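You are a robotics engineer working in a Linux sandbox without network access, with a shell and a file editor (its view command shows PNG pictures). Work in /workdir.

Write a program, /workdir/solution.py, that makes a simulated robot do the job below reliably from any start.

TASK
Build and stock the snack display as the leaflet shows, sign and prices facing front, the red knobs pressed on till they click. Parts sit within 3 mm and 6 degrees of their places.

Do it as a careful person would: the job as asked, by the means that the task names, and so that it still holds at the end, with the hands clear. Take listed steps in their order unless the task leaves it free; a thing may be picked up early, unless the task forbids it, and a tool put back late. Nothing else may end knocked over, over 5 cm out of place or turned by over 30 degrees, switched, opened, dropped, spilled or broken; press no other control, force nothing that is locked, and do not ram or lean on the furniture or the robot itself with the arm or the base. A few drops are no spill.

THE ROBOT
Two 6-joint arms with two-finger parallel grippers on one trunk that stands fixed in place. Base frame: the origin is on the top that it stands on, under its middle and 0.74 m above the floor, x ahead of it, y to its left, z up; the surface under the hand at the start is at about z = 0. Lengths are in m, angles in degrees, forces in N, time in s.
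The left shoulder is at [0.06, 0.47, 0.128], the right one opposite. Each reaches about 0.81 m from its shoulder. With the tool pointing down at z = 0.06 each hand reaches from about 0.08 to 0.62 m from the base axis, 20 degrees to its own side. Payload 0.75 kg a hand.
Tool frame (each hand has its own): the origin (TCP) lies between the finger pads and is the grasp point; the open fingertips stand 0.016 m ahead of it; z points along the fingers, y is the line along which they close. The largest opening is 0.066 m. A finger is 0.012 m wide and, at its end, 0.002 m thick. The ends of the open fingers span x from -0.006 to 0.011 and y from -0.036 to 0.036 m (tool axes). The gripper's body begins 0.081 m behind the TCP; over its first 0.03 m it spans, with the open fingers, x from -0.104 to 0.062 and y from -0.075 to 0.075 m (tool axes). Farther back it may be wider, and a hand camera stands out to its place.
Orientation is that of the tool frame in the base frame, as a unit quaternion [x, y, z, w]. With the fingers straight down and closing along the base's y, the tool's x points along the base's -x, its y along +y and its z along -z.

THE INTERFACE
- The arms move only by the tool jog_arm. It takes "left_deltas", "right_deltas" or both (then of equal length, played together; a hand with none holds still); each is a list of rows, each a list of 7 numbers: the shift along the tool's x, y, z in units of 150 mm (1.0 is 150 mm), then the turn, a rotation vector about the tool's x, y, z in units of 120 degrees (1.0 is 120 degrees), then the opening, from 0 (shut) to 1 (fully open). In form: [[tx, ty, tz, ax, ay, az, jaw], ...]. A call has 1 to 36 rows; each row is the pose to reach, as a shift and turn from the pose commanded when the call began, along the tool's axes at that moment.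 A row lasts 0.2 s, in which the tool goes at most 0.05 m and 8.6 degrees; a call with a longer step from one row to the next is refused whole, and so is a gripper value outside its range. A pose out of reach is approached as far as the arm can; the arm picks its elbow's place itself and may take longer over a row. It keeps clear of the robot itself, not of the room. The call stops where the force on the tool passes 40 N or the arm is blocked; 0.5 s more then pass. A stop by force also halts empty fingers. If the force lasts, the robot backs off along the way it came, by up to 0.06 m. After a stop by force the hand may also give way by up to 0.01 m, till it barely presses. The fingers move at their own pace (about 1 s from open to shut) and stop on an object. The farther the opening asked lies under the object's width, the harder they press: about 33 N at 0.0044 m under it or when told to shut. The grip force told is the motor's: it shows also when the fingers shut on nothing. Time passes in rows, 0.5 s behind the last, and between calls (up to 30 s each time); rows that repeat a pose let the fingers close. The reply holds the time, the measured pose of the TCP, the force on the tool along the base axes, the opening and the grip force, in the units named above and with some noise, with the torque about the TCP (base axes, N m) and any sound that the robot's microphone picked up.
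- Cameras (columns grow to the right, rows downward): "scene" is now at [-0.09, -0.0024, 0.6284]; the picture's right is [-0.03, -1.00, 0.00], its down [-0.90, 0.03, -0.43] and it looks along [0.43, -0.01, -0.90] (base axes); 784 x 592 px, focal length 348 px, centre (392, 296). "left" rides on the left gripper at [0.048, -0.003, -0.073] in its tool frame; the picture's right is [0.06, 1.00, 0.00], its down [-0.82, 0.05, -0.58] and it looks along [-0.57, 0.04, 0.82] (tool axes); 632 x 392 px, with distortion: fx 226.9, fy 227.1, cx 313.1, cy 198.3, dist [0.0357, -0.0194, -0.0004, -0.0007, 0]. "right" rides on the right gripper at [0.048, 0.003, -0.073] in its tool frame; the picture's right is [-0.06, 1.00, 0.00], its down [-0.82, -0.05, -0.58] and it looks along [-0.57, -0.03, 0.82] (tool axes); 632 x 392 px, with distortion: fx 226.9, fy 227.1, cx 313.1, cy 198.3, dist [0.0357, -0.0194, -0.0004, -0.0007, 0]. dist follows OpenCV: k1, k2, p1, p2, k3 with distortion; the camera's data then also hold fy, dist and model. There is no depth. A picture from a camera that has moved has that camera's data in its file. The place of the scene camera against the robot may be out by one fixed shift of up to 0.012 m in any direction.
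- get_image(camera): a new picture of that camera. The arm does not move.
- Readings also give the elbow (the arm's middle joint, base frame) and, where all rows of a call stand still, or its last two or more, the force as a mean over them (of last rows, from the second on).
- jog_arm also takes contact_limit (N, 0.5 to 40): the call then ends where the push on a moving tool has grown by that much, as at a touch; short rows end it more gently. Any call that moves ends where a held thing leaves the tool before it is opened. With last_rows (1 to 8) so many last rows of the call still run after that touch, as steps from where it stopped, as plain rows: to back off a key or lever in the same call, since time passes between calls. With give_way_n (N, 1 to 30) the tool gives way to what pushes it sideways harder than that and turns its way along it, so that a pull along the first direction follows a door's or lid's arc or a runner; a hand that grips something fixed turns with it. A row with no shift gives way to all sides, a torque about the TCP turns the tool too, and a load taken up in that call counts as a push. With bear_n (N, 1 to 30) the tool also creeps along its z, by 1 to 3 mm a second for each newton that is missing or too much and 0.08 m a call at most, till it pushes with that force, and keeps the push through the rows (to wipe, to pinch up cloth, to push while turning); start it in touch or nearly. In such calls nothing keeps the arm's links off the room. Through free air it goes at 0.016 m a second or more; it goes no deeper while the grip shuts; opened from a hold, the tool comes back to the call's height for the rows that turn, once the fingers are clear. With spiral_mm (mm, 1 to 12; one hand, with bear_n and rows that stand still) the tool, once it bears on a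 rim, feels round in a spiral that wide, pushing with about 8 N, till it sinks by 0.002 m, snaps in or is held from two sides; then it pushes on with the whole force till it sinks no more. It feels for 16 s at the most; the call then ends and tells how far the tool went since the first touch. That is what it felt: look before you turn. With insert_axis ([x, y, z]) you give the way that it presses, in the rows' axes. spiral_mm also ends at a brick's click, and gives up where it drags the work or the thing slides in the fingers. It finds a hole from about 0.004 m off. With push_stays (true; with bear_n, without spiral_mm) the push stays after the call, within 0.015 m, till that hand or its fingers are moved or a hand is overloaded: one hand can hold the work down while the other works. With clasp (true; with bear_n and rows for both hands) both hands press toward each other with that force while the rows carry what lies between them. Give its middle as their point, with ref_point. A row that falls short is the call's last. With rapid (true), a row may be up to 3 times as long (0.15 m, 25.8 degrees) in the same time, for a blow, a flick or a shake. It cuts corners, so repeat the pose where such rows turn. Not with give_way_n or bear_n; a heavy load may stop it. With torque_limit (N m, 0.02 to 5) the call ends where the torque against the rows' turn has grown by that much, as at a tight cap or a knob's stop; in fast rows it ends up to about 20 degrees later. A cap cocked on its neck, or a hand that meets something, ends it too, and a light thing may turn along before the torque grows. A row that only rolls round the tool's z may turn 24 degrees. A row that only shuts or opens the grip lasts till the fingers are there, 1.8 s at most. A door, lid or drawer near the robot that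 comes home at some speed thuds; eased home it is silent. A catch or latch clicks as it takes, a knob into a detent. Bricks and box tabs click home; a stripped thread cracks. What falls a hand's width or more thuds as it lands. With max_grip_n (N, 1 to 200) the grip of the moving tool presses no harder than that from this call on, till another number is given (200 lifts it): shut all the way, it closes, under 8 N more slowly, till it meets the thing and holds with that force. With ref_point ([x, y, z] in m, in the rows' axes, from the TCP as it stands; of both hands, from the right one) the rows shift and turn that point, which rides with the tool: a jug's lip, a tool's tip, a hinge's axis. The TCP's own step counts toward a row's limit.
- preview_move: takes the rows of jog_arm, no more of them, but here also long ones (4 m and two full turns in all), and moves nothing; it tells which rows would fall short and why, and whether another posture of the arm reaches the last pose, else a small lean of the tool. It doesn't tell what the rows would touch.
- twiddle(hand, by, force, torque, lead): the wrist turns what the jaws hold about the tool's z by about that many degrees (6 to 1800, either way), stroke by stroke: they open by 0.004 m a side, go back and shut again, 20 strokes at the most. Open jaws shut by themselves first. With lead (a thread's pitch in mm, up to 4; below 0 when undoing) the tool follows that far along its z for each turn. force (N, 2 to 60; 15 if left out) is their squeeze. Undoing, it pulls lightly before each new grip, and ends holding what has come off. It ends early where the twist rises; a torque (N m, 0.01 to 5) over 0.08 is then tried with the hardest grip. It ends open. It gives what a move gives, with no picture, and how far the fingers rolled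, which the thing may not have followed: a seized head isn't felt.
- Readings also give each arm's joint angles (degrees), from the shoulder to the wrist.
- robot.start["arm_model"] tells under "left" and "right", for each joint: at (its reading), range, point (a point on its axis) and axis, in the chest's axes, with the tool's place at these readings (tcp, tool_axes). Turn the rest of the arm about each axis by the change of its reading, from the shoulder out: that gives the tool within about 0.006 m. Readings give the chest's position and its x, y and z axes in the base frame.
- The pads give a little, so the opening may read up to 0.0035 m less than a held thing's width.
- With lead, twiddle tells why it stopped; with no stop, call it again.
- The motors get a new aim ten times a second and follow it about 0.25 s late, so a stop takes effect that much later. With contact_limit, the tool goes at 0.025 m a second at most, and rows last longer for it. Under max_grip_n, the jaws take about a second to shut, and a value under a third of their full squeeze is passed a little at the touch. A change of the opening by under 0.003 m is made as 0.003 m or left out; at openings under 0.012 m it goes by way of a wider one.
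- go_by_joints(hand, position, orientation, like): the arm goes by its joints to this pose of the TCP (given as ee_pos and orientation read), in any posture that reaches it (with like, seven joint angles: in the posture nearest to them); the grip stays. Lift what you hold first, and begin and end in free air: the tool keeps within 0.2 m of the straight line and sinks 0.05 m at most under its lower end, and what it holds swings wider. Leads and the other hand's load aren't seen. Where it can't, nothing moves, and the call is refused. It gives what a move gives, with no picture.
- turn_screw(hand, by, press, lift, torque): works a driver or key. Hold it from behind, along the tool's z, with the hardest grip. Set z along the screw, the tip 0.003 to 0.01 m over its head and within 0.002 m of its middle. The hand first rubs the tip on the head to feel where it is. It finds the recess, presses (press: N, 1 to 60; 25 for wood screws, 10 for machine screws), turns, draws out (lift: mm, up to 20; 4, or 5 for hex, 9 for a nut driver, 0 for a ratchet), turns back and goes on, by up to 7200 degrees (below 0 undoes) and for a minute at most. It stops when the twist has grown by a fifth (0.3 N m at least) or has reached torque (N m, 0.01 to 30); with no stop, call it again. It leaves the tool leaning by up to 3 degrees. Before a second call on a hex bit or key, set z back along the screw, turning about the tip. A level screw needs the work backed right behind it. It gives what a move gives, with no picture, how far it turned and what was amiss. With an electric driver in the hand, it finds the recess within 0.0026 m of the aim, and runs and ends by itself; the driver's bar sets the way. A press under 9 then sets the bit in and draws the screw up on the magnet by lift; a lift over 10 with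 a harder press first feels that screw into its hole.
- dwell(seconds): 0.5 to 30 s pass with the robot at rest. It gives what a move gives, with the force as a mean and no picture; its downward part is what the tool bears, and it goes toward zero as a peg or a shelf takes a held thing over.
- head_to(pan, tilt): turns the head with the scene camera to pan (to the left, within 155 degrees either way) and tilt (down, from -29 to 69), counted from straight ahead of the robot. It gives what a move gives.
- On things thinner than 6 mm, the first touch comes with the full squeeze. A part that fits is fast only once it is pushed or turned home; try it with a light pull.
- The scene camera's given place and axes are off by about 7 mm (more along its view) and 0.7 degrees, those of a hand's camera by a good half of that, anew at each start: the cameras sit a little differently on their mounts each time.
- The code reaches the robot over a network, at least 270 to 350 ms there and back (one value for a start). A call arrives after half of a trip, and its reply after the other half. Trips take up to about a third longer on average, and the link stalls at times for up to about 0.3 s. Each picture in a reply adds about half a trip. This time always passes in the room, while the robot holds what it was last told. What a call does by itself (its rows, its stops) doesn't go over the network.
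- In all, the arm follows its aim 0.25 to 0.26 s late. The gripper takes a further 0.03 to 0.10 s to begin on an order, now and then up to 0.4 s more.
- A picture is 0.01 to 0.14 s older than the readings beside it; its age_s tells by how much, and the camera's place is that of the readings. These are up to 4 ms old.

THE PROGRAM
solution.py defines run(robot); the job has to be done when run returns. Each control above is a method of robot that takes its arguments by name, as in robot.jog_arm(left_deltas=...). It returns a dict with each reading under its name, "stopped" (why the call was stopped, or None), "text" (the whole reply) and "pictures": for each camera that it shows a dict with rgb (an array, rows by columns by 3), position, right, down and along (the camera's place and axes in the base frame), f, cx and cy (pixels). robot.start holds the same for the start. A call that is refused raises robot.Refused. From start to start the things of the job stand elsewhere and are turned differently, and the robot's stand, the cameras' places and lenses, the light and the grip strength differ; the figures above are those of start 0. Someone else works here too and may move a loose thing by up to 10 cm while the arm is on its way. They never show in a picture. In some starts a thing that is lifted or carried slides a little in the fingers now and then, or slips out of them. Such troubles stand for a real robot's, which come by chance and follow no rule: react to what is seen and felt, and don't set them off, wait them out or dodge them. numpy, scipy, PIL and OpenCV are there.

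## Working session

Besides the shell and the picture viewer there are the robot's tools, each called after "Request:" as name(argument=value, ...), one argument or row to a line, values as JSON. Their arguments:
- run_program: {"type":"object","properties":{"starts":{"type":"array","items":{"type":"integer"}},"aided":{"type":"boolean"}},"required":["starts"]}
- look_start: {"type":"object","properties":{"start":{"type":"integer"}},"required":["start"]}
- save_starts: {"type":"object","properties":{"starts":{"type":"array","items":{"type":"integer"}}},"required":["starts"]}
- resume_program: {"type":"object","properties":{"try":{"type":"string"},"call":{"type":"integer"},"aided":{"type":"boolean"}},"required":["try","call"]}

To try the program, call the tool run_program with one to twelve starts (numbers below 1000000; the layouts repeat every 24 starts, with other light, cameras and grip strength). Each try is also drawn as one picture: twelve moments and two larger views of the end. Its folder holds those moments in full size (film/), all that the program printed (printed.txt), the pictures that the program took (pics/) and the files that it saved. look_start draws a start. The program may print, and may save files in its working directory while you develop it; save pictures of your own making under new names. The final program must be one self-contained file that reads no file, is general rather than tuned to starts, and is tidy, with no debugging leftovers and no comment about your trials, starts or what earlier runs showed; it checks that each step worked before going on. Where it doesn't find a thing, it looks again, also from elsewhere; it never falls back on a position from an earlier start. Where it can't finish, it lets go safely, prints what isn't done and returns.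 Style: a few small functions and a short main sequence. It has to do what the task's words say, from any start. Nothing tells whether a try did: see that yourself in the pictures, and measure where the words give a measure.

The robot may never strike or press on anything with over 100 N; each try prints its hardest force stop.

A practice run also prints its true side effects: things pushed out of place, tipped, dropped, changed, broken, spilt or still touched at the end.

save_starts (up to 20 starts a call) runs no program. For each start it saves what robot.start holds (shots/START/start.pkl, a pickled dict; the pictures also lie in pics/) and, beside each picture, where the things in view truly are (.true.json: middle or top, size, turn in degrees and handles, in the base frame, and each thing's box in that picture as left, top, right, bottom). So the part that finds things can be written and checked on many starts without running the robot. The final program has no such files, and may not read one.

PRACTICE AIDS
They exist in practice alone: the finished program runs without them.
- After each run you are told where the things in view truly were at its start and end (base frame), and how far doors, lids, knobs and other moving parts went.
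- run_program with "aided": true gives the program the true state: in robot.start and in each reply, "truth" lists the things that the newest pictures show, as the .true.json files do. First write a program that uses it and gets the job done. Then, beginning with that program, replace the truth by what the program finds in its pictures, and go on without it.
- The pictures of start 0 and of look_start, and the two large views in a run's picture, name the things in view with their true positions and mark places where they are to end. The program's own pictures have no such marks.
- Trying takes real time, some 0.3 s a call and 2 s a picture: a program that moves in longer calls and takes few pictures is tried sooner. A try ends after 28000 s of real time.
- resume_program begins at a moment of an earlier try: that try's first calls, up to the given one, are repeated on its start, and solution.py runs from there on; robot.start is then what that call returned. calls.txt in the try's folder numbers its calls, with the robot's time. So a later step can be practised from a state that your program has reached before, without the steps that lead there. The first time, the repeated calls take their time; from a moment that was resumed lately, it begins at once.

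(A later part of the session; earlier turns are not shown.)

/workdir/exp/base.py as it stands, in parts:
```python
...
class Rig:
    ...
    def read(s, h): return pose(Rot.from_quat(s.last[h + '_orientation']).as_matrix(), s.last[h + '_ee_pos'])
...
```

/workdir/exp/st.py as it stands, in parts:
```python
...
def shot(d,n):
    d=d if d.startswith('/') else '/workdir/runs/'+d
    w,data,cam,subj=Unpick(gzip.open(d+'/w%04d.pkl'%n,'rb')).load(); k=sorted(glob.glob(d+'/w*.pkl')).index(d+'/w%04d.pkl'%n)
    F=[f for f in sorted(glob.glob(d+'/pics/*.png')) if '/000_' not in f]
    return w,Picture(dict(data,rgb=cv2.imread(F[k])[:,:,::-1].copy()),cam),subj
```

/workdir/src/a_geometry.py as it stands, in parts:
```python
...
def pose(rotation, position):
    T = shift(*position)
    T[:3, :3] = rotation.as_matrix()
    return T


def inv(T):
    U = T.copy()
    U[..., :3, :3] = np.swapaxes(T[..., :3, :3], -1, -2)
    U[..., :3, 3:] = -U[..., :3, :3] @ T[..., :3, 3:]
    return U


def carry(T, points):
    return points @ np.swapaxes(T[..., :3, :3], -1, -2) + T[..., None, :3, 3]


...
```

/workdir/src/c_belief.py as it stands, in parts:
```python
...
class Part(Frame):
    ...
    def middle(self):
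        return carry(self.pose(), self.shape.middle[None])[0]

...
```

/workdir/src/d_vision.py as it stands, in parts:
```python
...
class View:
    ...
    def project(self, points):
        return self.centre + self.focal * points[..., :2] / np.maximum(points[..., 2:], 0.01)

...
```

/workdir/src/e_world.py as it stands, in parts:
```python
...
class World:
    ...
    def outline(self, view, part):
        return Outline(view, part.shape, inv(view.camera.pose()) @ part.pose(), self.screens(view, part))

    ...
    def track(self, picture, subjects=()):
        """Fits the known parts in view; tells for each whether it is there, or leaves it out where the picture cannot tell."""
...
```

```bash
cd /workdir; cat dev/log.py; cat exp/st.py; cat exp/lg.sh; cat dev/only.py; ls runs | tail -15; ls runs/020_start27 | head -20
```

```text
# ---- development only
import gzip, os, pickle, sys, time, traceback, functools
np.set_printoptions(suppress=True, linewidth=200, precision=2)
DEV = dict(calls=0, t=0.0, shots=0, job=None)


class Pick(pickle.Pickler):
    def persistent_id(self, o):
        if isinstance(o, type) and globals().get(o.__name__) is o and o.__module__ == Job.__module__: return ('cls', o.__name__)
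        if o is DEV.get('robot'): return ('robot', 0)
        if isinstance(o, Shape): return next((('shape', k) for k, s in SHAPES.items() if s is o), None)
        if isinstance(o, Fit): return ('none', 0)


class Unpick(pickle.Unpickler):
    def persistent_load(self, p):
        return {'cls': lambda: globals()[p[1]], 'robot': lambda: DEV.get('robot'), 'shape': lambda: SHAPES[p[1]], 'none': lambda: None}[p[0]]()


class Counted:
    def __init__(self, robot): self.__dict__.update(robot=robot, start=robot.start, Refused=robot.Refused)

    def __getattr__(self, name):
        def call(**k):
            r = getattr(self.robot, name)(**k); DEV['calls'] += 1; DEV['t'] = r.get('time', DEV['t'])
            if name == 'get_image': DEV['raw'] = r['pictures'][k['camera']]
            if name not in ('get_image', 'preview_move'):
                with open('replies.txt', 'a') as f: f.write('#%d %s %s %s\n' % (DEV['calls'], name, {a: (len(b) if 'deltas' in a else b) for a, b in k.items()}, {a: b for a, b in r.items() if a not in ('text', 'pictures', 'truth')}))
                extra = {a: b for a, b in r.items() if b and a not in ('text', 'pictures', 'truth', 'time') and not a.startswith(('left_', 'right_', 'chest', 'head', 'left joints', 'right joints'))}
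                if extra: say('   reply', str(extra)[:150])
            return r
        return call


def say(*a):
    with open('log.txt', 'a') as f: print('%4d %6.1f' % (DEV['calls'], DEV['t']), *a, file=f)


def six(T): x = step_of(T); return np.r_[x[:3] / MM, x[3:] / DEG].round(1)


def gripname(m):
    G = m.grip.pose; p = (G @ shift(x=2 * MM))[:3, 3] / MM
    return '%s w%d@%d,%d lean%d cost%.1f%s' % (m.side, m.grip.width / MM + .5, round(p[0]), round(p[2]), round(np.arctan2(G[2, 0], -G[2, 2]) / DEG), m.cost, '' if m.spot is None else ' to %s' % m.spot[:2, 3])


def wrap(cls, name, before=None, after=None):
    if not hasattr(cls, name): return
    f = getattr(cls, name)

    @functools.wraps(f)
    def g(*a, **k):
        if before: before(*a, **k)
        try: r = f(*a, **k)
        except Trouble as t:
            if not getattr(t, 'said', 0): t.said = 1; say('TROUBLE in', name, ':', t)
            raise
        if after: after(r, *a, **k)
        return r
    setattr(cls, name, g)


def tracked(verdicts, w, p, subjects=()):
    DEV['shots'] += 1; k = 2 if p.camera.parent else 1
    im = cv2.resize(np.clip(p.rgb[:, :, ::-1], 0, 255).astype('u1'), None, fx=k, fy=k, interpolation=cv2.INTER_CUBIC)
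    for a in w.known():
        for u in Outline(p, a.shape, inv(p.camera.pose()) @ a.pose(), w.screens(p, a)).pixels:
            cv2.circle(im, tuple(np.round((u + .5) * k - .5).astype(int)), 0, {True: (255, 255, 0) if a.colour != 'white' else (255, 0, 0), False: (0, 0, 255), None: (255, 0, 255)}[verdicts.get(a)], -1)
    cv2.imwrite('o%04d.jpg' % DEV['calls'], im)
    fits = DEV.pop('fits', {})
    say('   look', *['%s:%s' % (str(a).replace(' ', '_'), 'unseen' if a not in verdicts else '%s(e%.2f p%.2f s%.0f n%d d%.1f/%.1f)' % (('ok' if verdicts[a] else 'NO') + 'W' * fits[a].wide, fits[a].edges, fits[a].paint, fits[a].surprise, fits[a].count, norm(fits[a].step[:3]) / MM, norm(fits[a].step[3:]) / DEG)) for a in w.parts if (a in subjects and p.camera.parent) or (verdicts.get(a) is False and (a.parent or not p.camera.parent))])


def before_track(w, p, subjects=()):
    if os.path.exists('/workdir/dev/KEEP'):
        with gzip.open('w%04d.pkl' % DEV['calls'], 'wb', 1) as f: Pick(f).dump((w, {k: v for k, v in DEV.get('raw', {}).items() if k != 'rgb'}, p.camera, list(subjects)))


def keep_state(job, seat):
    say('=====', seat.name)
    with gzip.open('state%04d.pkl' % DEV['calls'], 'wb', 1) as f: Pick(f).dump(job)


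wrap(World, 'track', before_track, tracked)
wrap(World, 'fit', None, lambda r, w, p, a, *wide: (not wide or r.edges > DEV['fits'][a].edges + .1) and (setattr(r, 'wide', bool(wide)), DEV.setdefault('fits', {}).__setitem__(a, r)))
wrap(World, 'print_vote', None, lambda r, w, p, a: r and say('   vote', a, round(r, 2)))
wrap(Job, 'install', keep_state)
def things(j): say('   missing:', *[str(p) for p in j.world.parts if not p.known], '| loose:', *['%s%s' % (str(p).replace(' ', '_'), (p.middle() / MM).round().astype(int).tolist()) for p in j.world.loose()])
def probed(i, *h): say('   probed', six(motion(i.where())).tolist(), 'F', i.arm.reply[i.arm.side + '_contact_force'], *h)
def fwrap(name, after):
    f = globals()[name]
    def g(*a, **k):
        r = f(*a, **k); after(r, *a, **k); return r
    globals()[name] = g
wrap(Job, 'begin', None, lambda r, j: (things(j), [say('   faults', s, (a.tool.offsets(a.tool.q) / DEG).round(1)) for s, a in j.arms.items()]))
wrap(Job, 'recover', lambda j: say('recover'))
wrap(Job, 'search', lambda j, p: say('search', p))
wrap(Job, 'glance', lambda j: say('glance'))
fwrap('detect', lambda r, w, p, a, *_: DEV['calls'] > 7 and say('   detect', a, r, (a.middle() / MM).round(), 'up', a.pose()[2, :3].round(1)))
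fwrap('sits', lambda r, p, home: say('   sits', six(inv(home) @ p.pose()), r))
wrap(Job, 'pick', lambda j, a, p, m: say('pick', p, (p.middle() / MM).round(), gripname(m)), lambda r, j, a, p, m: say('   in hand', six(m.grip.pose @ p.local)))
wrap(Job, 'prepare', lambda j: (keep_state(j, Seat('prepare', '', [], 0)), say('   leaflet', j.world.leaflet and (on_table(j.world.cameras['scene'].view, j.world.leaflet[0])[:, :2].ravel().round(3).tolist(), round(j.world.leaflet[1] / DEG)))))
wrap(Insertion, 'come_over', None, lambda r, i: probed(i, 'came over'))
wrap(Job, 'set_down', lambda *a: say('set down'))
wrap(Job, 'leave', lambda j, a, s: say('leave; in hand', six(a.grip.pose @ a.load.local)))
wrap(Insertion, 'run', lambda i: (DEV.update(ins=i), say('insert', six(i.way[1]))))
wrap(Insertion, 'line_up', None, lambda r, i, *_: probed(i, 'lined up', r))
wrap(Insertion, 'roll_in', lambda i: DEV.update(roll=[]), lambda r, i: (say('   roll', *DEV.pop('roll')), probed(i, 'rolled', r)))
wrap(Arm, 'step', None, lambda r, a, *_, **k: 'roll' in DEV and DEV['roll'].append(str(six(motion(DEV['ins'].where()))[:3].tolist()).replace(' ', '')))
wrap(Insertion, 'sink', None, lambda r, i: probed(i, 'sunk', r))
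wrap(Arm, 'press', None, lambda r, a, f, *_: probed(DEV['ins'], 'pressed', f))
wrap(Arm, 'fingers', lambda a, *_, **k: DEV.update(T0=a.tool.pose()), lambda r, a, w, **k: say('   grip %.1f -> %.1f' % (w / MM, r / MM), a.reply[a.side + '_finger_force'], 'tool moved', ((a.tool.pose() - DEV['T0'])[:3, 3] / MM).round(1)))
wrap(Arm, 'approach', lambda *a, **k: DEV.update(c0=DEV['calls']), lambda r, a, T, *w, **k: say('   approached', six(inv(T) @ a.tool.pose()), 'in', DEV['calls'] - DEV['c0']))
for n in ('travel', 'must_follow'): wrap(Arm, n)
final_run = run


def run(robot):
    DEV['robot'] = robot = Counted(robot); t0 = time.process_time()
    for f in ('log.txt', 'replies.txt'): open(f, 'w')
    try:
        resume = open('/workdir/dev/RESUME').read().split() if os.path.exists('/workdir/dev/RESUME') else None
        if resume:
            DEV['calls'] = int(resume[1]); job = Unpick(gzip.open('/workdir/runs/%s/state%04d.pkl' % (resume[0], DEV['calls']), 'rb')).load()
            job.build(); job.finish()
        else: final_run(robot)
    except Trouble as t: print('TROUBLE', t)
    except Exception: say(traceback.format_exc()); print(traceback.format_exc()[-300:])
    say('end; cpu %.0f' % (time.process_time() - t0))
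exec(open('/workdir/exp/lib.py').read())
exec(open('/workdir/dev/log.py').read().split('class Counted')[0])
def state(d,n): return Unpick(gzip.open((d if d.startswith('/') else '/workdir/runs/'+d)+'/state%04d.pkl'%n,'rb')).load()
def six(T): x = step_of(T); return np.r_[x[:3] / MM, x[3:] / DEG].round(1)
def why(w,part,place,rise=LIFT,play=PICK_PLAY,n=6):
    room=Room.of(w,[part]); out=[]
    for side in SIDES:
        for g in GRIPS[part.kind]:
            T=place@ALIKE[part.kind]@g.pose
            S=np.stack([T,T@shift(z=-g.back),shift(z=rise)@T],1); q=readings(w,side,S)
            over=np.nan_to_num(np.maximum(JOINT_LOW-q,q-JOINT_HIGH-AT_A_PINCH),nan=9).max(1)/DEG
            for k in range(len(T)):
                if over[k].max()<25:
                    a,b=arm_gaps(room,side,inverse(side,S[k]),opening_for(g.width,play)); G=g.pose
                    out.append((max(over[k].max(),3-a.min()/MM,-b.min()/MM*2),side,round(g.width/MM),(G[[0,2],3]/MM).round(),round(np.arctan2(G[2,0],-G[2,2])/DEG),'over',over[k].round(),'palm',(a/MM).round(),'tips',(b/MM).round(1)))
    for o in sorted(out,key=lambda o:o[0])[:n]: print(*o[1:])
def shot(d,n):
    d=d if d.startswith('/') else '/workdir/runs/'+d
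    w,data,cam,subj=Unpick(gzip.open(d+'/w%04d.pkl'%n,'rb')).load(); k=sorted(glob.glob(d+'/w*.pkl')).index(d+'/w%04d.pkl'%n)
    F=[f for f in sorted(glob.glob(d+'/pics/*.png')) if '/000_' not in f]
    return w,Picture(dict(data,rgb=cv2.imread(F[k])[:,:,::-1].copy()),cam),subj
#!/bin/bash
# lg.sh RUN from-pattern [lines]
sed -n "/===== $2/,\$p" /workdir/runs/$1/log.txt | grep -v "vote\|File\|\^\^\|r = f\|approached\|backed" | sed 's/probed //; s/, / /g; s/   */ /g' | cut -c1-${4:-170} | head -${3:-60}
ONLY = dict(line.strip().split(':') for line in open('/workdir/dev/ONLY')) if os.path.exists('/workdir/dev/ONLY') else {}
def only_build(self):
    kinds = ONLY.get(os.getcwd().split('start')[-1], ONLY.get('*', '')).split()
    for seat in self.seats:
        if not seat.part and (any(k in seat.name for k in kinds) or not kinds):
            self.persist(self.install, seat, tries=3)
Job.build = only_build
019_start6
019_start7
019_start9
020_start24
020_start25
020_start26
020_start27
020_start28
020_start29
020_start30
020_start31
020_start32
020_start33
020_start34
020_start35
calls.txt
film
film.png
log.txt
o0006.jpg
o0008.jpg
o0010.jpg
o0013.jpg
o0016.jpg
o0019.jpg
o0022.jpg
o0025.jpg
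o0027.jpg
o0029.jpg
o0030.jpg
o0034.jpg
o0036.jpg
o0041.jpg
o0045.jpg
o0048.jpg
```

```bash
cd /workdir; exp/lg.sh 020_start27 "upper green bag" 75 200
```

```text
 487 914.5 ===== upper green bag
 487 914.5 glance
 488 914.5 look
 488 914.5 pick green bag [ 386. -142. 40.] left w52@0,74 lean-40 cost1.7
 489 919.8 grip 66.0 -> 65.5 0.1 tool moved [ 2.3 -0.6 1.1]
 491 925.7 look green_bag:ok(e0.82 p0.98 s3 n234 d1.3/0.3)
 493 932.3 grip 0.0 -> 46.5 6.4 tool moved [-0.2 -0.2 -1.8]
 495 934.4 look green_bag:ok(e0.60 p0.54 s24 n245 d3.2/1.0)
 495 934.4 in hand [ 2.1 2.9 3.4 -0.5 -0.4 -0. ]
 495 934.4 insert [ -4.5 -4.5 11.6 -16.5 7.5 0. ]
 497 941.0 look plinth:ok(e0.91 p0.90 s0 n26 d0.3/0.1) shelf:ok(e0.71 p0.99 s1 n453 d0.7/0.2) green_bag:ok(e0.62 p0.50 s2 n248 d0.3/0.7)
 497 941.0 [-17.4 -21.6 39.1 -18.9 7.5 -0.3] F [-0.7 0.2 0.0] came over
 498 944.3 [-4.1 -4.2 12.4 -16.9 8.2 -0.1] F [4.5 -6.7 0.9] lined up True
 500 946.0 look plinth:ok(e0.89 p0.83 s0 n29 d0.1/0.0) shelf:ok(e0.90 p0.99 s1 n422 d0.5/0.1) green_bag:ok(e0.64 p0.51 s1 n248 d0.2/0.5)
 500 946.0 [-3.6 -5.6 11.1 -17.2 7.5 -0.1] F [5.5 -7.2 1.2] lined up True
 506 953.4 look plinth:unseen shelf:ok(e0.75 p1.00 s5 n552 d0.8/0.5) green_bag:okW(e0.76 p0.89 s15 n213 d8.9/1.0)
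 506 953.4 roll [-2.6,-4.1,9.5] [-0.7,-1.2,4.3] [0.6,1.3,0.4] [1.0,1.3,-2.5] [-0.8,0.7,-5.5]
 506 953.4 [-2.5 8.4 -7.0 2.4 0.4 -0.2] F [3.5 -5.0 -0.1] rolled True
 507 956.3 [-1.5 2.4 -12.3 0.7 -0.0 0.1] F [1.7 -1.1 1.1] sunk True
 507 956.3 leave; in hand [ 0.5 10.9 1.2 -0. 0.3 -0.1]
 508 957.9 grip 66.0 -> 65.5 0.2 tool moved [-0.2 0.1 -0.4]
 510 960.0 look plinth:unseen green_bag:ok(e0.74 p0.98 s1 n201 d0.9/0.7)
 510 960.0 sits [-0.9 -0.3 0.4 -0.6 0.2 0.2] True
 510 960.0 ===== upper pink bag
 510 960.0 glance
 511 960.0 look
 512 970.3 pick pink bag [ 477. -262. 40.] right w52@0,50 lean10 cost4.9 to [ 0.22 -0.09]
 513 972.0 grip 66.0 -> 66.1 0.2 tool moved [ 0.7 -0.2 -0.2]
 516 979.0 look pink_bag:ok(e0.61 p0.73 s9 n218 d2.1/0.5)
 519 987.2 grip 0.0 -> 47.9 4.4 tool moved [0.2 0. 0.2]
 521 989.2 look pink_bag:ok(e0.66 p0.84 s7 n221 d2.2/0.7)
 521 989.2 in hand [ 0.8 0.1 -1.5 -0.2 -0.5 -0.3]
 521 989.2 set down
 523 996.6 look pink_bag:ok(e0.68 p0.83 s0 n221 d0.2/0.1)
 526 1003.1 grip 66.0 -> 66.1 0.1 tool moved [ 0. 0.1 -0.1]
 528 1005.6 look pink_bag:ok(e0.59 p0.73 s10 n228 d1.5/0.7)
 529 1011.3 pick pink bag [219. -89. 40.] left w52@0,75 lean30 cost2.7
 530 1012.6 grip 66.0 -> 65.5 0.0 tool moved [-0.7 0.3 -0. ]
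 532 1017.3 look pink_bag:ok(e0.55 p0.71 s7 n231 d2.1/0.2)
 536 1027.4 grip 0.0 -> 46.8 5.4 tool moved [0.2 0.2 0.5]
 538 1029.5 look pink_bag:ok(e0.60 p0.58 s8 n207 d3.2/0.8)
 538 1029.5 in hand [ 0.6 -2.2 0.1 -0.7 -0.3 -0.2]
 538 1029.5 insert [ 4.5 4.5 11.6 16.5 -7.5 0. ]
 541 1041.0 look plinth:ok(e0.87 p0.83 s7 n154 d1.6/0.3) shelf:ok(e0.72 p0.86 s4 n179 d2.3/0.4) pink_bag:ok(e0.58 p0.61 s0 n206 d0.5/0.4)
 541 1041.0 [-15.6 13.7 172.6 18.8 -9.1 0.4] F [0.6 -0.5 -0.5] came over
 542 1046.4 [4.5 3.7 20.5 16.4 -7.6 -0.2] F [-2.9 3.0 -0.5] lined up False
 544 1048.1 look plinth:ok(e0.88 p0.88 s1 n222 d0.6/0.1) shelf:ok(e0.75 p1.00 s1 n131 d0.2/0.2) pink_bag:ok(e0.58 p0.62 s0 n206 d0.3/0.3)
 544 1048.1 [4.6 4.4 11.3 17.0 -7.6 0.7] F [-2.5 3.6 -1.4] lined up True
 550 1056.0 look plinth:ok(e0.90 p0.86 s0 n259 d0.3/0.0) shelf:ok(e0.83 p0.98 s16 n155 d1.6/0.4) pink_bag:NO(e0.40 p0.53 s11 n205 d2.7/0.8)
 550 1056.0 roll [2.6,1.8,7.4] [0.8,1.8,3.3] [-2.7,-0.5,-0.4] [-2.4,0.8,-2.7] [-2.2,2.7,-4.7]
 550 1056.0 [-3.6 -13.9 -14.8 -13.5 0.9 -0.1] F [-3.3 4.8 1.4] rolled False
 552 1061.9 look plinth:ok(e0.85 p0.79 s0 n187 d0.5/0.1) shelf:ok(e0.74 p1.00 s2 n148 d0.7/0.2) pink_bag:ok(e0.59 p0.45 s27 n171 d3.0/0.1)
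 552 1061.9 [3.1 4.9 13.7 16.6 -7.6 -0.1] F [-2.6 4.0 -1.5] lined up False
 554 1064.9 look plinth:ok(e0.85 p0.75 s0 n183 d0.2/0.1) shelf:ok(e0.73 p1.00 s0 n145 d0.2/0.1) pink_bag:ok(e0.59 p0.44 s0 n172 d0.5/0.1)
 554 1064.9 [4.5 3.7 12.9 16.5 -7.4 0.3] F [-2.5 3.2 -0.6] lined up True
 560 1072.6 look plinth:ok(e0.92 p0.79 s0 n247 d0.3/0.1) shelf:ok(e0.62 p1.00 s9 n119 d0.5/1.0) pink_bag:okW(e0.82 p0.90 s2 n184 d2.7/0.2)
 560 1072.6 roll [2.8,2.6,7.3] [-1.2,0.6,2.3] [-2.5,-0.9,-2.3] [-3.1,-0.5,-6.0] [-1.9,-0.3,-9.4]
 560 1072.6 [-2.0 -2.9 -11.6 -0.2 0.3 -0.2] F [-3.0 3.5 -0.7] rolled True
 561 1075.4 [0.6 3.1 -14.3 0.7 -0.0 -0.2] F [0.7 -1.2 1.7] sunk True
 561 1075.4 leave; in hand [ 0.7 13.7 -8.9 12.4 -0.8 -0.3]
 562 1076.9 grip 64.0 -> 63.8 0.0 tool moved [-0. 0.7 -1.9]
 564 1079.0 look plinth:ok(e0.89 p0.83 s1 n249 d0.4/0.1) pink_bag:NO(e0.45 p0.00 s16 n153 d15.2/5.6)
 566 1082.7 look plinth:ok(e0.90 p0.70 s0 n239 d0.5/0.1) pink_bag:NO(e0.56 p0.00 s5 n152 d1.8/6.3)
 568 1089.4 look plinth:ok(e0.94 p0.94 s1 n105 d0.2/0.2) pink_bag:okW(e0.64 p0.26 s17 n143 d30.5/9.1)
 568 1089.4 sits [ 2.6 -6.8 -29.4 -7.5 -4.3 -2.5] False
 568 1089.4 TROUBLE in leave : the pink bag does not sit in its place
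 568 1089.4 recover
 568 1089.4 glance
 569 1089.4 look pink_bag:NO(e0.33 p0.18 s5 n68 d2.4/0.4)
 569 1089.4 detect pink bag False [419. 128. 81.] up [ 0.1 -0.1 1. ]
 570 1095.1 glance
 571 1095.1 look pink_bag:NO(e0.36 p0.14 s5 n68 d2.2/0.3)
 571 1095.1 detect pink bag False [419. 128. 80.] up [ 0.1 -0.1 1. ]
 571 1095.1 ===== upper pink bag
 571 1095.1 glance
```

```bash
cd /workdir; for s in 24 25 27 31 32 33 34 35; do echo "== $s"; sed -n '/===== upper green bag/,$p' runs/020_start$s/log.txt | grep -E "=====|pick |leave|sunk|sits|thud|TROUBLE|rolled" | awk '{ $2=""; print }' | sed 's/probed //; s/, / /g; s/   */ /g' | awk '/=====/{if(n++>8)exit} {print}' | grep -v "rolled.*False" | cut -c1-110 | grep -E "pick|leave|sunk|thud|TROUBLE" | head -24; done
```

```text
== 24
560 pick green bag [ 334. -431. 40.] right w52@0,76 lean-20 cost0.7
581 [-0.3 -0.7 -16.1 -0.0 0.1 -0.1] F [0.2 0.7 1.6] sunk True
581 leave; in hand [ 1. 1.1 -0.5 -1.4 -0.4 -0.6]
585 pick pink bag [ 414. -439. 40.] right w52@0,75 lean30 cost2.5
611 [-1.2 -0.6 -15.1 0.1 0.2 -0.0] F [3.2 6.1 0.9] sunk True
611 leave; in hand [-0.6 0.2 -8.3 -4.8 1. 0.1]
615 pick blue bag [ 258. -460. 40.] right w52@0,75 lean30 cost2.1
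634 [-0.7 0.7 -13.2 0.3 0.3 0.6] F [-1.0 -0.3 4.4] sunk True
634 leave; in hand [ 2.2 0.6 -0.2 -1.7 -0.5 0.1]
642 TROUBLE in leave : the blue bag does not sit in its place
646 pick blue bag [ 368. -138. 102.] right w52@0,74 lean-40 cost3.6
649 TROUBLE in pick : the blue bag is not where it was
655 pick blue bag [ 368. -139. 102.] right w3@2,87 lean10 cost3.9
661 TROUBLE in pick : the fingers shut on 0 mm which is not the blue bag
700 TROUBLE in search : the blue bag is not to be found
702 pick blue bag [ 97. -305. 40.] right w52@0,74 lean40 cost3.8
721 [-0.4 2.9 -9.1 0.9 0.4 0.2] F [-0.1 -0.8 5.7] sunk True
721 leave; in hand [ 2.5 4.7 -3.1 3.7 -0.9 0.5]
728 TROUBLE in leave : the blue bag does not sit in its place
732 pick blue bag [ 380. -141. 88.] right w52@0,74 lean-40 cost3.0
735 TROUBLE in pick : the blue bag is not where it was
743 pick blue bag [ 331. -140. 62.] right w52@0,75 lean30 cost3.1
778 TROUBLE in must_follow : the right arm cannot reach that far
790 TROUBLE in set_down : the blue bag is not where it was
== 25
533 pick green bag [ 216. -486. 40.] right w52@0,49 lean30 cost1.1
566 [-0.6 0.4 -14.8 0.0 0.0 0.1] F [-1.9 -2.7 0.4] sunk True
566 leave; in hand [-0.9 2.1 -2.7 -3.2 -1. -0.3]
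570 pick pink bag [ 457. -295. 40.] right w52@0,73 lean-50 cost5.1
641 [1.7 1.9 -14.2 0.1 -0.3 -0.3] F [1.8 3.8 4.4] sunk True
641 leave; in hand [ -2.5 -20.5 5.9 -24.2 1.7 -1.3]
643 TROUBLE in must_follow : the right arm was right hand out of reach approached as far as the arm can
644 TROUBLE in travel : the right arm finds no free way
645 TROUBLE in travel : the right arm finds no free way
646 TROUBLE in travel : the right arm finds no free way
650 pick blue bag [ 179. -275. 40.] right w52@0,75 lean30 cost2.0
669 [0.6 0.8 -15.6 0.1 -0.1 0.4] F [1.9 2.1 1.3] sunk True
669 leave; in hand [ 1.9 -0.2 -0. 0.6 -0.4 0.1]
675 pick green bag [ 56. -285. 40.] right w3@-6,86 lean-30 cost3.4
696 [-4.0 2.0 -7.5 0.2 1.2 -0.7] F [4.7 6.1 7.4] sunk False
705 [-7.6 2.0 -7.4 0.1 1.3 -0.5] F [3.7 5.9 9.2] sunk False
738 [-2.1 4.6 -6.7 0.0 1.1 -0.6] F [1.3 -1.2 11.9] sunk False
770 [-0.2 -1.1 -19.0 -0.7 0.0 -0.4] F [3.3 3.4 -1.1] sunk True
770 leave; in hand [-16.7 5.1 -1.9 4. 15.6 0.5]
774 pick pink bag [ 350. -314. 40.] right w3@-4,87 lean-20 cost3.0
799 [-1.0 2.1 -16.5 -0.1 -0.1 -0.0] F [5.5 7.6 6.1] sunk True
799 leave; in hand [-3.6 0.7 1.9 0.6 1.3 -0.1]
804 pick blue bag [211. 73. 40.] left w3@-4,87 lean-20 cost2.8
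824 [2.5 1.8 -7.8 0.4 -1.0 0.2] F [4.3 -5.1 7.0] sunk False
== 27
488 pick green bag [ 386. -142. 40.] left w52@0,74 lean-40 cost1.7
507 [-1.5 2.4 -12.3 0.7 -0.0 0.1] F [1.7 -1.1 1.1] sunk True
507 leave; in hand [ 0.5 10.9 1.2 -0. 0.3 -0.1]
512 pick pink bag [ 477. -262. 40.] right w52@0,50 lean10 cost4.9 to [ 0.22 -0.09]
529 pick pink bag [219. -89. 40.] left w52@0,75 lean30 cost2.7
561 [0.6 3.1 -14.3 0.7 -0.0 -0.2] F [0.7 -1.2 1.7] sunk True
561 leave; in hand [ 0.7 13.7 -8.9 12.4 -0.8 -0.3]
568 TROUBLE in leave : the pink bag does not sit in its place
572 pick pink bag [ 178. -200. 40.] right w26@2,38 lean20 cost5.5 to [ 0.22 -0.05]
588 pick pink bag [220. -48. 40.] left w52@0,75 lean30 cost2.9
609 [0.2 3.5 -11.3 0.6 -0.0 0.0] F [2.4 -0.7 7.0] sunk True
609 leave; in hand [-0.3 -2.8 -2.7 0.1 0.2 -0.4]
616 TROUBLE in leave : the pink bag does not sit in its place
626 TROUBLE in install : no hand can take the pink bag
630 TROUBLE in install : no hand can take the pink bag
633 TROUBLE in install : no hand can take the pink bag
636 TROUBLE in install : no hand can take the pink bag
639 TROUBLE in install : no hand can take the pink bag
642 pick pink bag [416. 131. 81.] left w3@8,84 lean50 cost7.2
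645 TROUBLE in pick : the pink bag is not where it was
== 31
282 pick green bag [ 473. -281. 40.] right w52@0,76 lean-20 cost3.7 to [ 0.17 -0.06]
300 pick green bag [169. -61. 40.] left w52@0,76 lean-20 cost1.0
321 [-2.8 4.0 -10.7 1.2 0.4 0.5] F [3.1 -3.4 6.4] sunk True
321 leave; in hand [ 1. 3.7 -3.1 -0.8 -0.3 -0.1]
322 reply {'heard': 'thud'}
329 TROUBLE in leave : the green bag does not sit in its place
335 pick green bag [ 293. -391. 40.] right w52@0,76 lean20 cost3.9 to [ 0.19 -0.09]
350 pick green bag [187. -90. 40.] left w52@0,76 lean-20 cost1.0
371 [-1.3 4.3 -13.0 0.8 0.4 0.5] F [3.0 -4.1 7.1] sunk True
371 leave; in hand [-0. 4.2 -3.3 -1.4 -0.7 0.2]
372 reply {'heard': 'thud'}
378 TROUBLE in leave : the green bag does not sit in its place
382 pick green bag [411. 55. 102.] left w52@0,49 lean40 cost0.9
385 TROUBLE in pick : the green bag is not where it was
400 pick green bag [416. 17. 35.] right w52@0,73 lean-50 cost5.9 to [0.18 0.17]
403 TROUBLE in pick : the green bag is not where it was
412 pick green bag [415. 15. 35.] right w52@0,73 lean-50 cost7.1 to [ 0.3 -0.18]
415 TROUBLE in pick : the green bag is not where it was
422 pick green bag [415. 14. 35.] right w52@0,72 lean-60 cost8.2 to [0.19 0.16]
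436 TROUBLE in must_follow : the right arm cannot reach that far
447 TROUBLE in set_down : the green bag is not where it was
453 pick green bag [ 379. -169. 13.] right w52@0,73 lean50 cost6.3 to [ 0.26 -0.17]
471 pick green bag [ 263. -170. 40.] left w52@0,75 lean-30 cost2.4
494 [-0.7 4.5 -9.5 0.9 0.3 -0.0] F [4.9 -4.7 6.0] sunk True
== 32
338 pick green bag [ 343. -458. 40.] right w52@0,49 lean30 cost0.7
364 [0.4 2.1 -14.7 0.7 0.1 -0.3] F [0.3 0.0 5.2] sunk True
364 leave; in hand [ 0.1 0.6 -1. -3.5 0.1 0.1]
368 pick pink bag [ 348. -331. 40.] right w52@0,75 lean30 cost2.2
389 [1.6 1.5 -14.0 0.1 -0.2 -0.3] F [-2.2 -5.4 -0.5] sunk True
389 leave; in hand [ 1.7 -4.4 2.1 -3.3 -0.1 -0.2]
393 pick blue bag [507. 4. 40.] right w52@0,74 lean-40 cost2.8
417 [1.3 0.5 -17.1 0.2 0.0 -0.2] F [-4.7 -3.6 -1.0] sunk True
417 leave; in hand [-0. 7.4 -4.1 -0.2 0.3 0. ]
421 pick green bag [ 198. -212. 40.] right w52@0,50 lean20 cost0.6
442 [2.7 0.3 -14.4 0.1 -0.2 -0.0] F [-0.7 -0.1 4.5] sunk True
442 leave; in hand [ 0.1 0.7 1.2 -0.3 -0.1 0.1]
446 pick pink bag [ 242. -354. 40.] right w52@0,75 lean30 cost2.1
466 [1.7 0.3 -14.2 -0.2 -0.1 -0.3] F [-2.5 -5.2 2.4] sunk True
466 leave; in hand [ 2.3 -1.3 2.7 -3.4 -0.8 0.2]
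470 pick blue bag [ 40. -207. 40.] right w3@-6,86 lean-30 cost3.3
495 [6.0 -0.1 -8.4 0.4 -1.2 0.1] F [4.9 5.7 5.4] sunk False
496 TROUBLE in must_follow : the blue bag has slipped out of the fingers
540 TROUBLE in search : the blue bag is not to be found
581 TROUBLE in search : the blue bag is not to be found
624 TROUBLE in search : the blue bag is not to be found
667 TROUBLE in search : the blue bag is not to be found
== 33
287 pick green bag [89. 21. 40.] left w52@0,49 lean30 cost1.3
310 [-0.4 1.3 -17.3 0.0 0.1 -0.1] F [0.6 -0.5 1.8] sunk True
310 leave; in hand [-0.3 -0.6 -1.4 -0.7 0.6 0.4]
316 pick pink bag [ 315. -355. 40.] right w52@0,76 lean10 cost5.0 to [ 0.2 -0.07]
331 pick pink bag [199. -69. 40.] left w52@0,75 lean-30 cost2.4
352 [0.3 0.8 -12.3 0.8 -0.1 0.1] F [-1.2 4.1 -1.0] sunk True
352 leave; in hand [-0.3 5. -5. -0.3 -0.2 0.5]
357 pick blue bag [ 231. -259. 40.] right w52@0,75 lean30 cost2.3
411 [-2.3 0.2 -15.1 -0.2 0.4 0.4] F [-4.5 -6.7 0.1] sunk True
411 leave; in hand [0.5 6.2 0. 4.6 1. 0.5]
419 pick green bag [ 118. -107. 40.] left w52@0,75 lean30 cost2.3
444 [0.1 0.7 -12.4 0.6 -0.5 0.4] F [-0.1 -1.0 1.5] sunk True
444 leave; in hand [-2. 0.4 -2.1 0.9 0.7 0. ]
450 pick pink bag [ 347. -445. 40.] right w3@5,86 lean30 cost4.0
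472 [-1.2 1.7 -15.5 0.3 0.2 0.4] F [3.5 6.9 1.0] sunk True
472 leave; in hand [ 2.3 1.3 -0.5 0.4 -1.9 -0.3]
476 pick blue bag [ 433. -398. 40.] right w3@0,87 lean0 cost2.7
498 [-0.6 2.3 -19.9 0.2 0.1 -0.3] F [1.8 2.3 1.9] sunk True
498 leave; in hand [ 0.6 0.3 -8.1 -0.1 0.1 -0.1]
502 pick pink tag [ 262. -118. 16.] right w14@0,33 lean0 cost4.8 to [ 0.23 -0.11]
521 pick pink tag [ 229. -107. 16.] left w36@0,33 lean20 cost2.1
523 TROUBLE in must_follow : the left arm was left hand out of reach approached as far as the arm can
527 pick pink tag [ 229. -107. 16.] left w36@0,38 lean-15 cost2.5
548 [0.6 0.2 -12.1 -0.5 0.0 -0.2] F [-1.7 2.4 11.1] sunk True
== 34
405 pick green bag [ 444. -339. 40.] right w52@0,76 lean-20 cost0.9
424 [-0.7 1.8 -15.4 0.3 -0.1 0.2] F [3.5 6.6 0.9] sunk True
424 leave; in hand [-0.8 -1. 0. -1.7 -0.3 0.2]
428 pick pink bag [ 274. -268. 40.] right w52@0,74 lean40 cost4.2
492 [-0.5 -1.1 -9.5 0.3 0.6 -0.0] F [-3.3 -10.1 1.7] sunk True
492 leave; in hand [-4.1 4.3 -5.5 2.1 2.5 -0.1]
496 TROUBLE in must_follow : the right arm was right hand out of reach approached as far as the arm can
500 pick blue bag [ 365. -256. 40.] right w52@0,75 lean30 cost2.6
524 [-0.0 0.6 -15.9 0.2 0.0 0.4] F [2.0 2.1 4.4] sunk True
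524 leave; in hand [-0.7 -0.1 -2.4 -1.8 0.4 -0.1]
530 pick green bag [516. 144. 40.] left w3@4,87 lean20 cost3.1
556 [1.5 0.4 -12.1 -0.1 -0.6 0.3] F [0.9 -1.5 5.2] sunk True
556 leave; in hand [ 45.7 2.9 -0.6 1.3 -39.5 1.2]
564 TROUBLE in leave : the green bag does not sit in its place
604 TROUBLE in search : the green bag is not to be found
643 TROUBLE in search : the green bag is not to be found
684 TROUBLE in search : the green bag is not to be found
725 TROUBLE in search : the green bag is not to be found
741 pick green bag [312. -22. 62.] right w52@0,76 lean10 cost0.7
744 TROUBLE in pick : the green bag is not where it was
784 TROUBLE in search : the green bag is not to be found
== 35
368 pick green bag [ 432. -422. 40.] right w52@0,50 lean0 cost3.5 to [ 0.22 -0.08]
384 pick green bag [222. -82. 40.] left w52@0,76 lean-20 cost0.9
406 [-1.2 4.4 -13.3 0.6 0.4 0.2] F [2.0 -5.1 7.9] sunk True
406 leave; in hand [ 0.7 4. 0.8 -0.8 -0.4 0.1]
407 reply {'heard': 'thud'}
414 TROUBLE in leave : the green bag does not sit in its place
418 pick green bag [419. 70. 116.] left w52@0,49 lean30 cost0.8
421 TROUBLE in pick : the green bag is not where it was
427 pick green bag [ 181. -195. 40.] right w52@0,76 lean10 cost3.8 to [ 0.2 -0.13]
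442 pick green bag [ 201. -132. 40.] left w52@0,75 lean-30 cost1.1
463 [0.3 -0.5 -17.1 -0.5 -0.3 -0.0] F [0.3 0.5 0.6] sunk True
463 leave; in hand [ 0.2 6.6 -4.5 0.2 -0.2 -0.3]
467 pick pink bag [ 290. -125. 40.] left w52@0,76 lean20 cost4.9
491 [-0.4 2.8 -18.2 0.2 -0.1 0.1] F [8.1 -6.6 2.0] sunk True
491 leave; in hand [-1. -2. -9.4 -2.1 0.4 0.7]
495 pick blue bag [309. -48. 40.] left w3@2,87 lean10 cost5.0
517 [-0.5 1.4 -17.4 0.4 0.2 0.1] F [6.8 -6.9 4.5] sunk True
517 leave; in hand [-1.9 2.7 -1.7 1.3 0.5 -0. ]
521 TROUBLE in install : no hand can take the green bag
525 TROUBLE in install : no hand can take the green bag
528 TROUBLE in install : no hand can take the green bag
531 TROUBLE in install : no hand can take the green bag
```

```bash
cd /workdir; cat exp/sheet.py; python exp/sheet.py 020_start27 495 500 506 544 550 560
```

```text
"""python exp/sheet.py DIR n1 n2 ... -> v/a.jpg (overlays side by side)"""
import sys,cv2,numpy as np,glob
d=sys.argv[1]; d=d if d.startswith('/') else '/workdir/runs/'+d
ims=[]
for n in sys.argv[2:]:
    im=cv2.imread(f'{d}/o{int(n):04d}.jpg'); k=len(sys.argv)-2
    w=1264 if k==1 else 800 if k<=4 else 632
    im=cv2.resize(im,(w,int(w*392/632) if k>1 else int(w*im.shape[0]/im.shape[1])),interpolation=cv2.INTER_AREA); cv2.putText(im,n,(5,20),0,.7,(255,255,255),2); ims.append(im)
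c=1 if len(ims)==1 else 2 if len(ims)<=4 else 3
while len(ims)%c: ims.append(ims[0]*0)
cv2.imwrite('/workdir/v/a.jpg',np.vstack([np.hstack(ims[i:i+c]) for i in range(0,len(ims),c)]))
```

View /workdir/v/a.jpg

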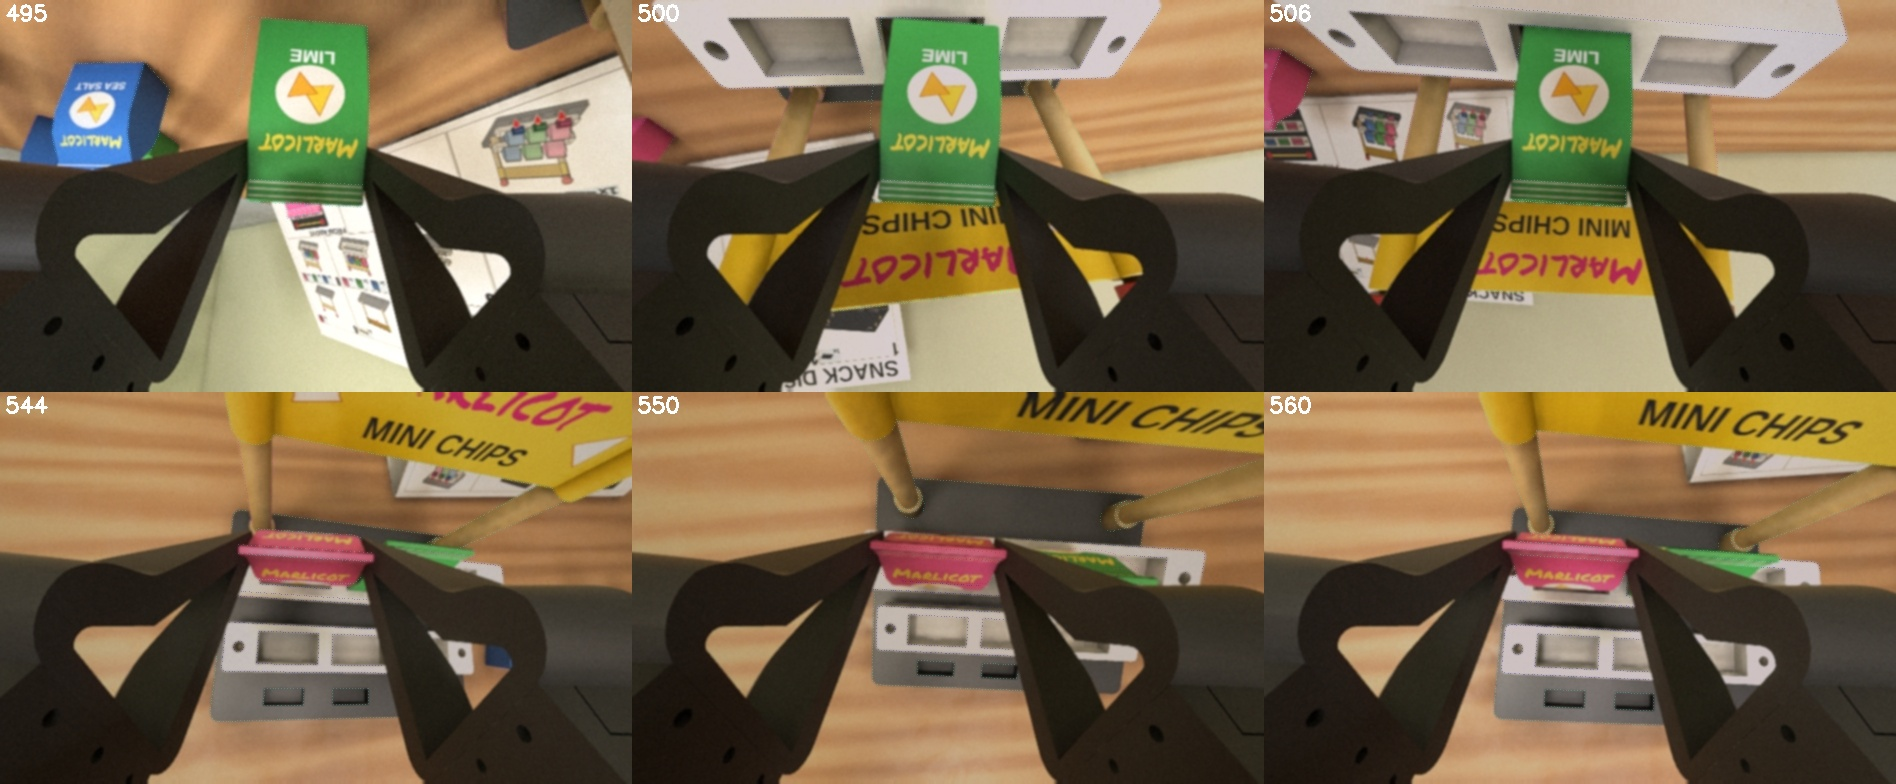

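```bash
cd /workdir; cat > exp/z.py <<'E'
"""python exp/z.py RUN n:x0,y0,x1,y1 ... zoomed overlays, after tracking"""
exec(open('/workdir/exp/st.py').read())
import sys
def draw(w,p,parts,k=4):
    im=cv2.resize(np.clip(p.rgb[:,:,::-1],0,255).astype('u1'),None,fx=k,fy=k,interpolation=cv2.INTER_CUBIC)
    for a in parts:
        for u in w.outline(p,a).pixels: cv2.circle(im,tuple(np.round((u+.5)*k-.5).astype(int)),1,(255,255,0),-1)
    return im
def crop(w,p,a,k=4,size=(150,200)):
    im=draw(w,p,[a],k); c=p.project(carry(inv(p.camera.pose()),a.middle()[None]))[0]
    x0=int(np.clip(c[0]-size[0]/2,0,632-size[0])); y0=int(np.clip(c[1]-size[1]/2,0,392-size[1]))
    return im[y0*k:(y0+size[1])*k,x0*k:(x0+size[0])*k]
if __name__=='__main__':
    ims=[]
    for n in sys.argv[2:]:
        w,p,s=shot(sys.argv[1],int(n)); w.track(p,s); a=[x for x in s if x.kind in('bag','tag')][0]
        ims.append(crop(w,p,a,3))
    cv2.imwrite('/workdir/v/a.jpg',np.hstack(ims))
E
export OMP_NUM_THREADS=1; python exp/z.py 020_start27 491 495 516 538
```

```text
(no output)
```

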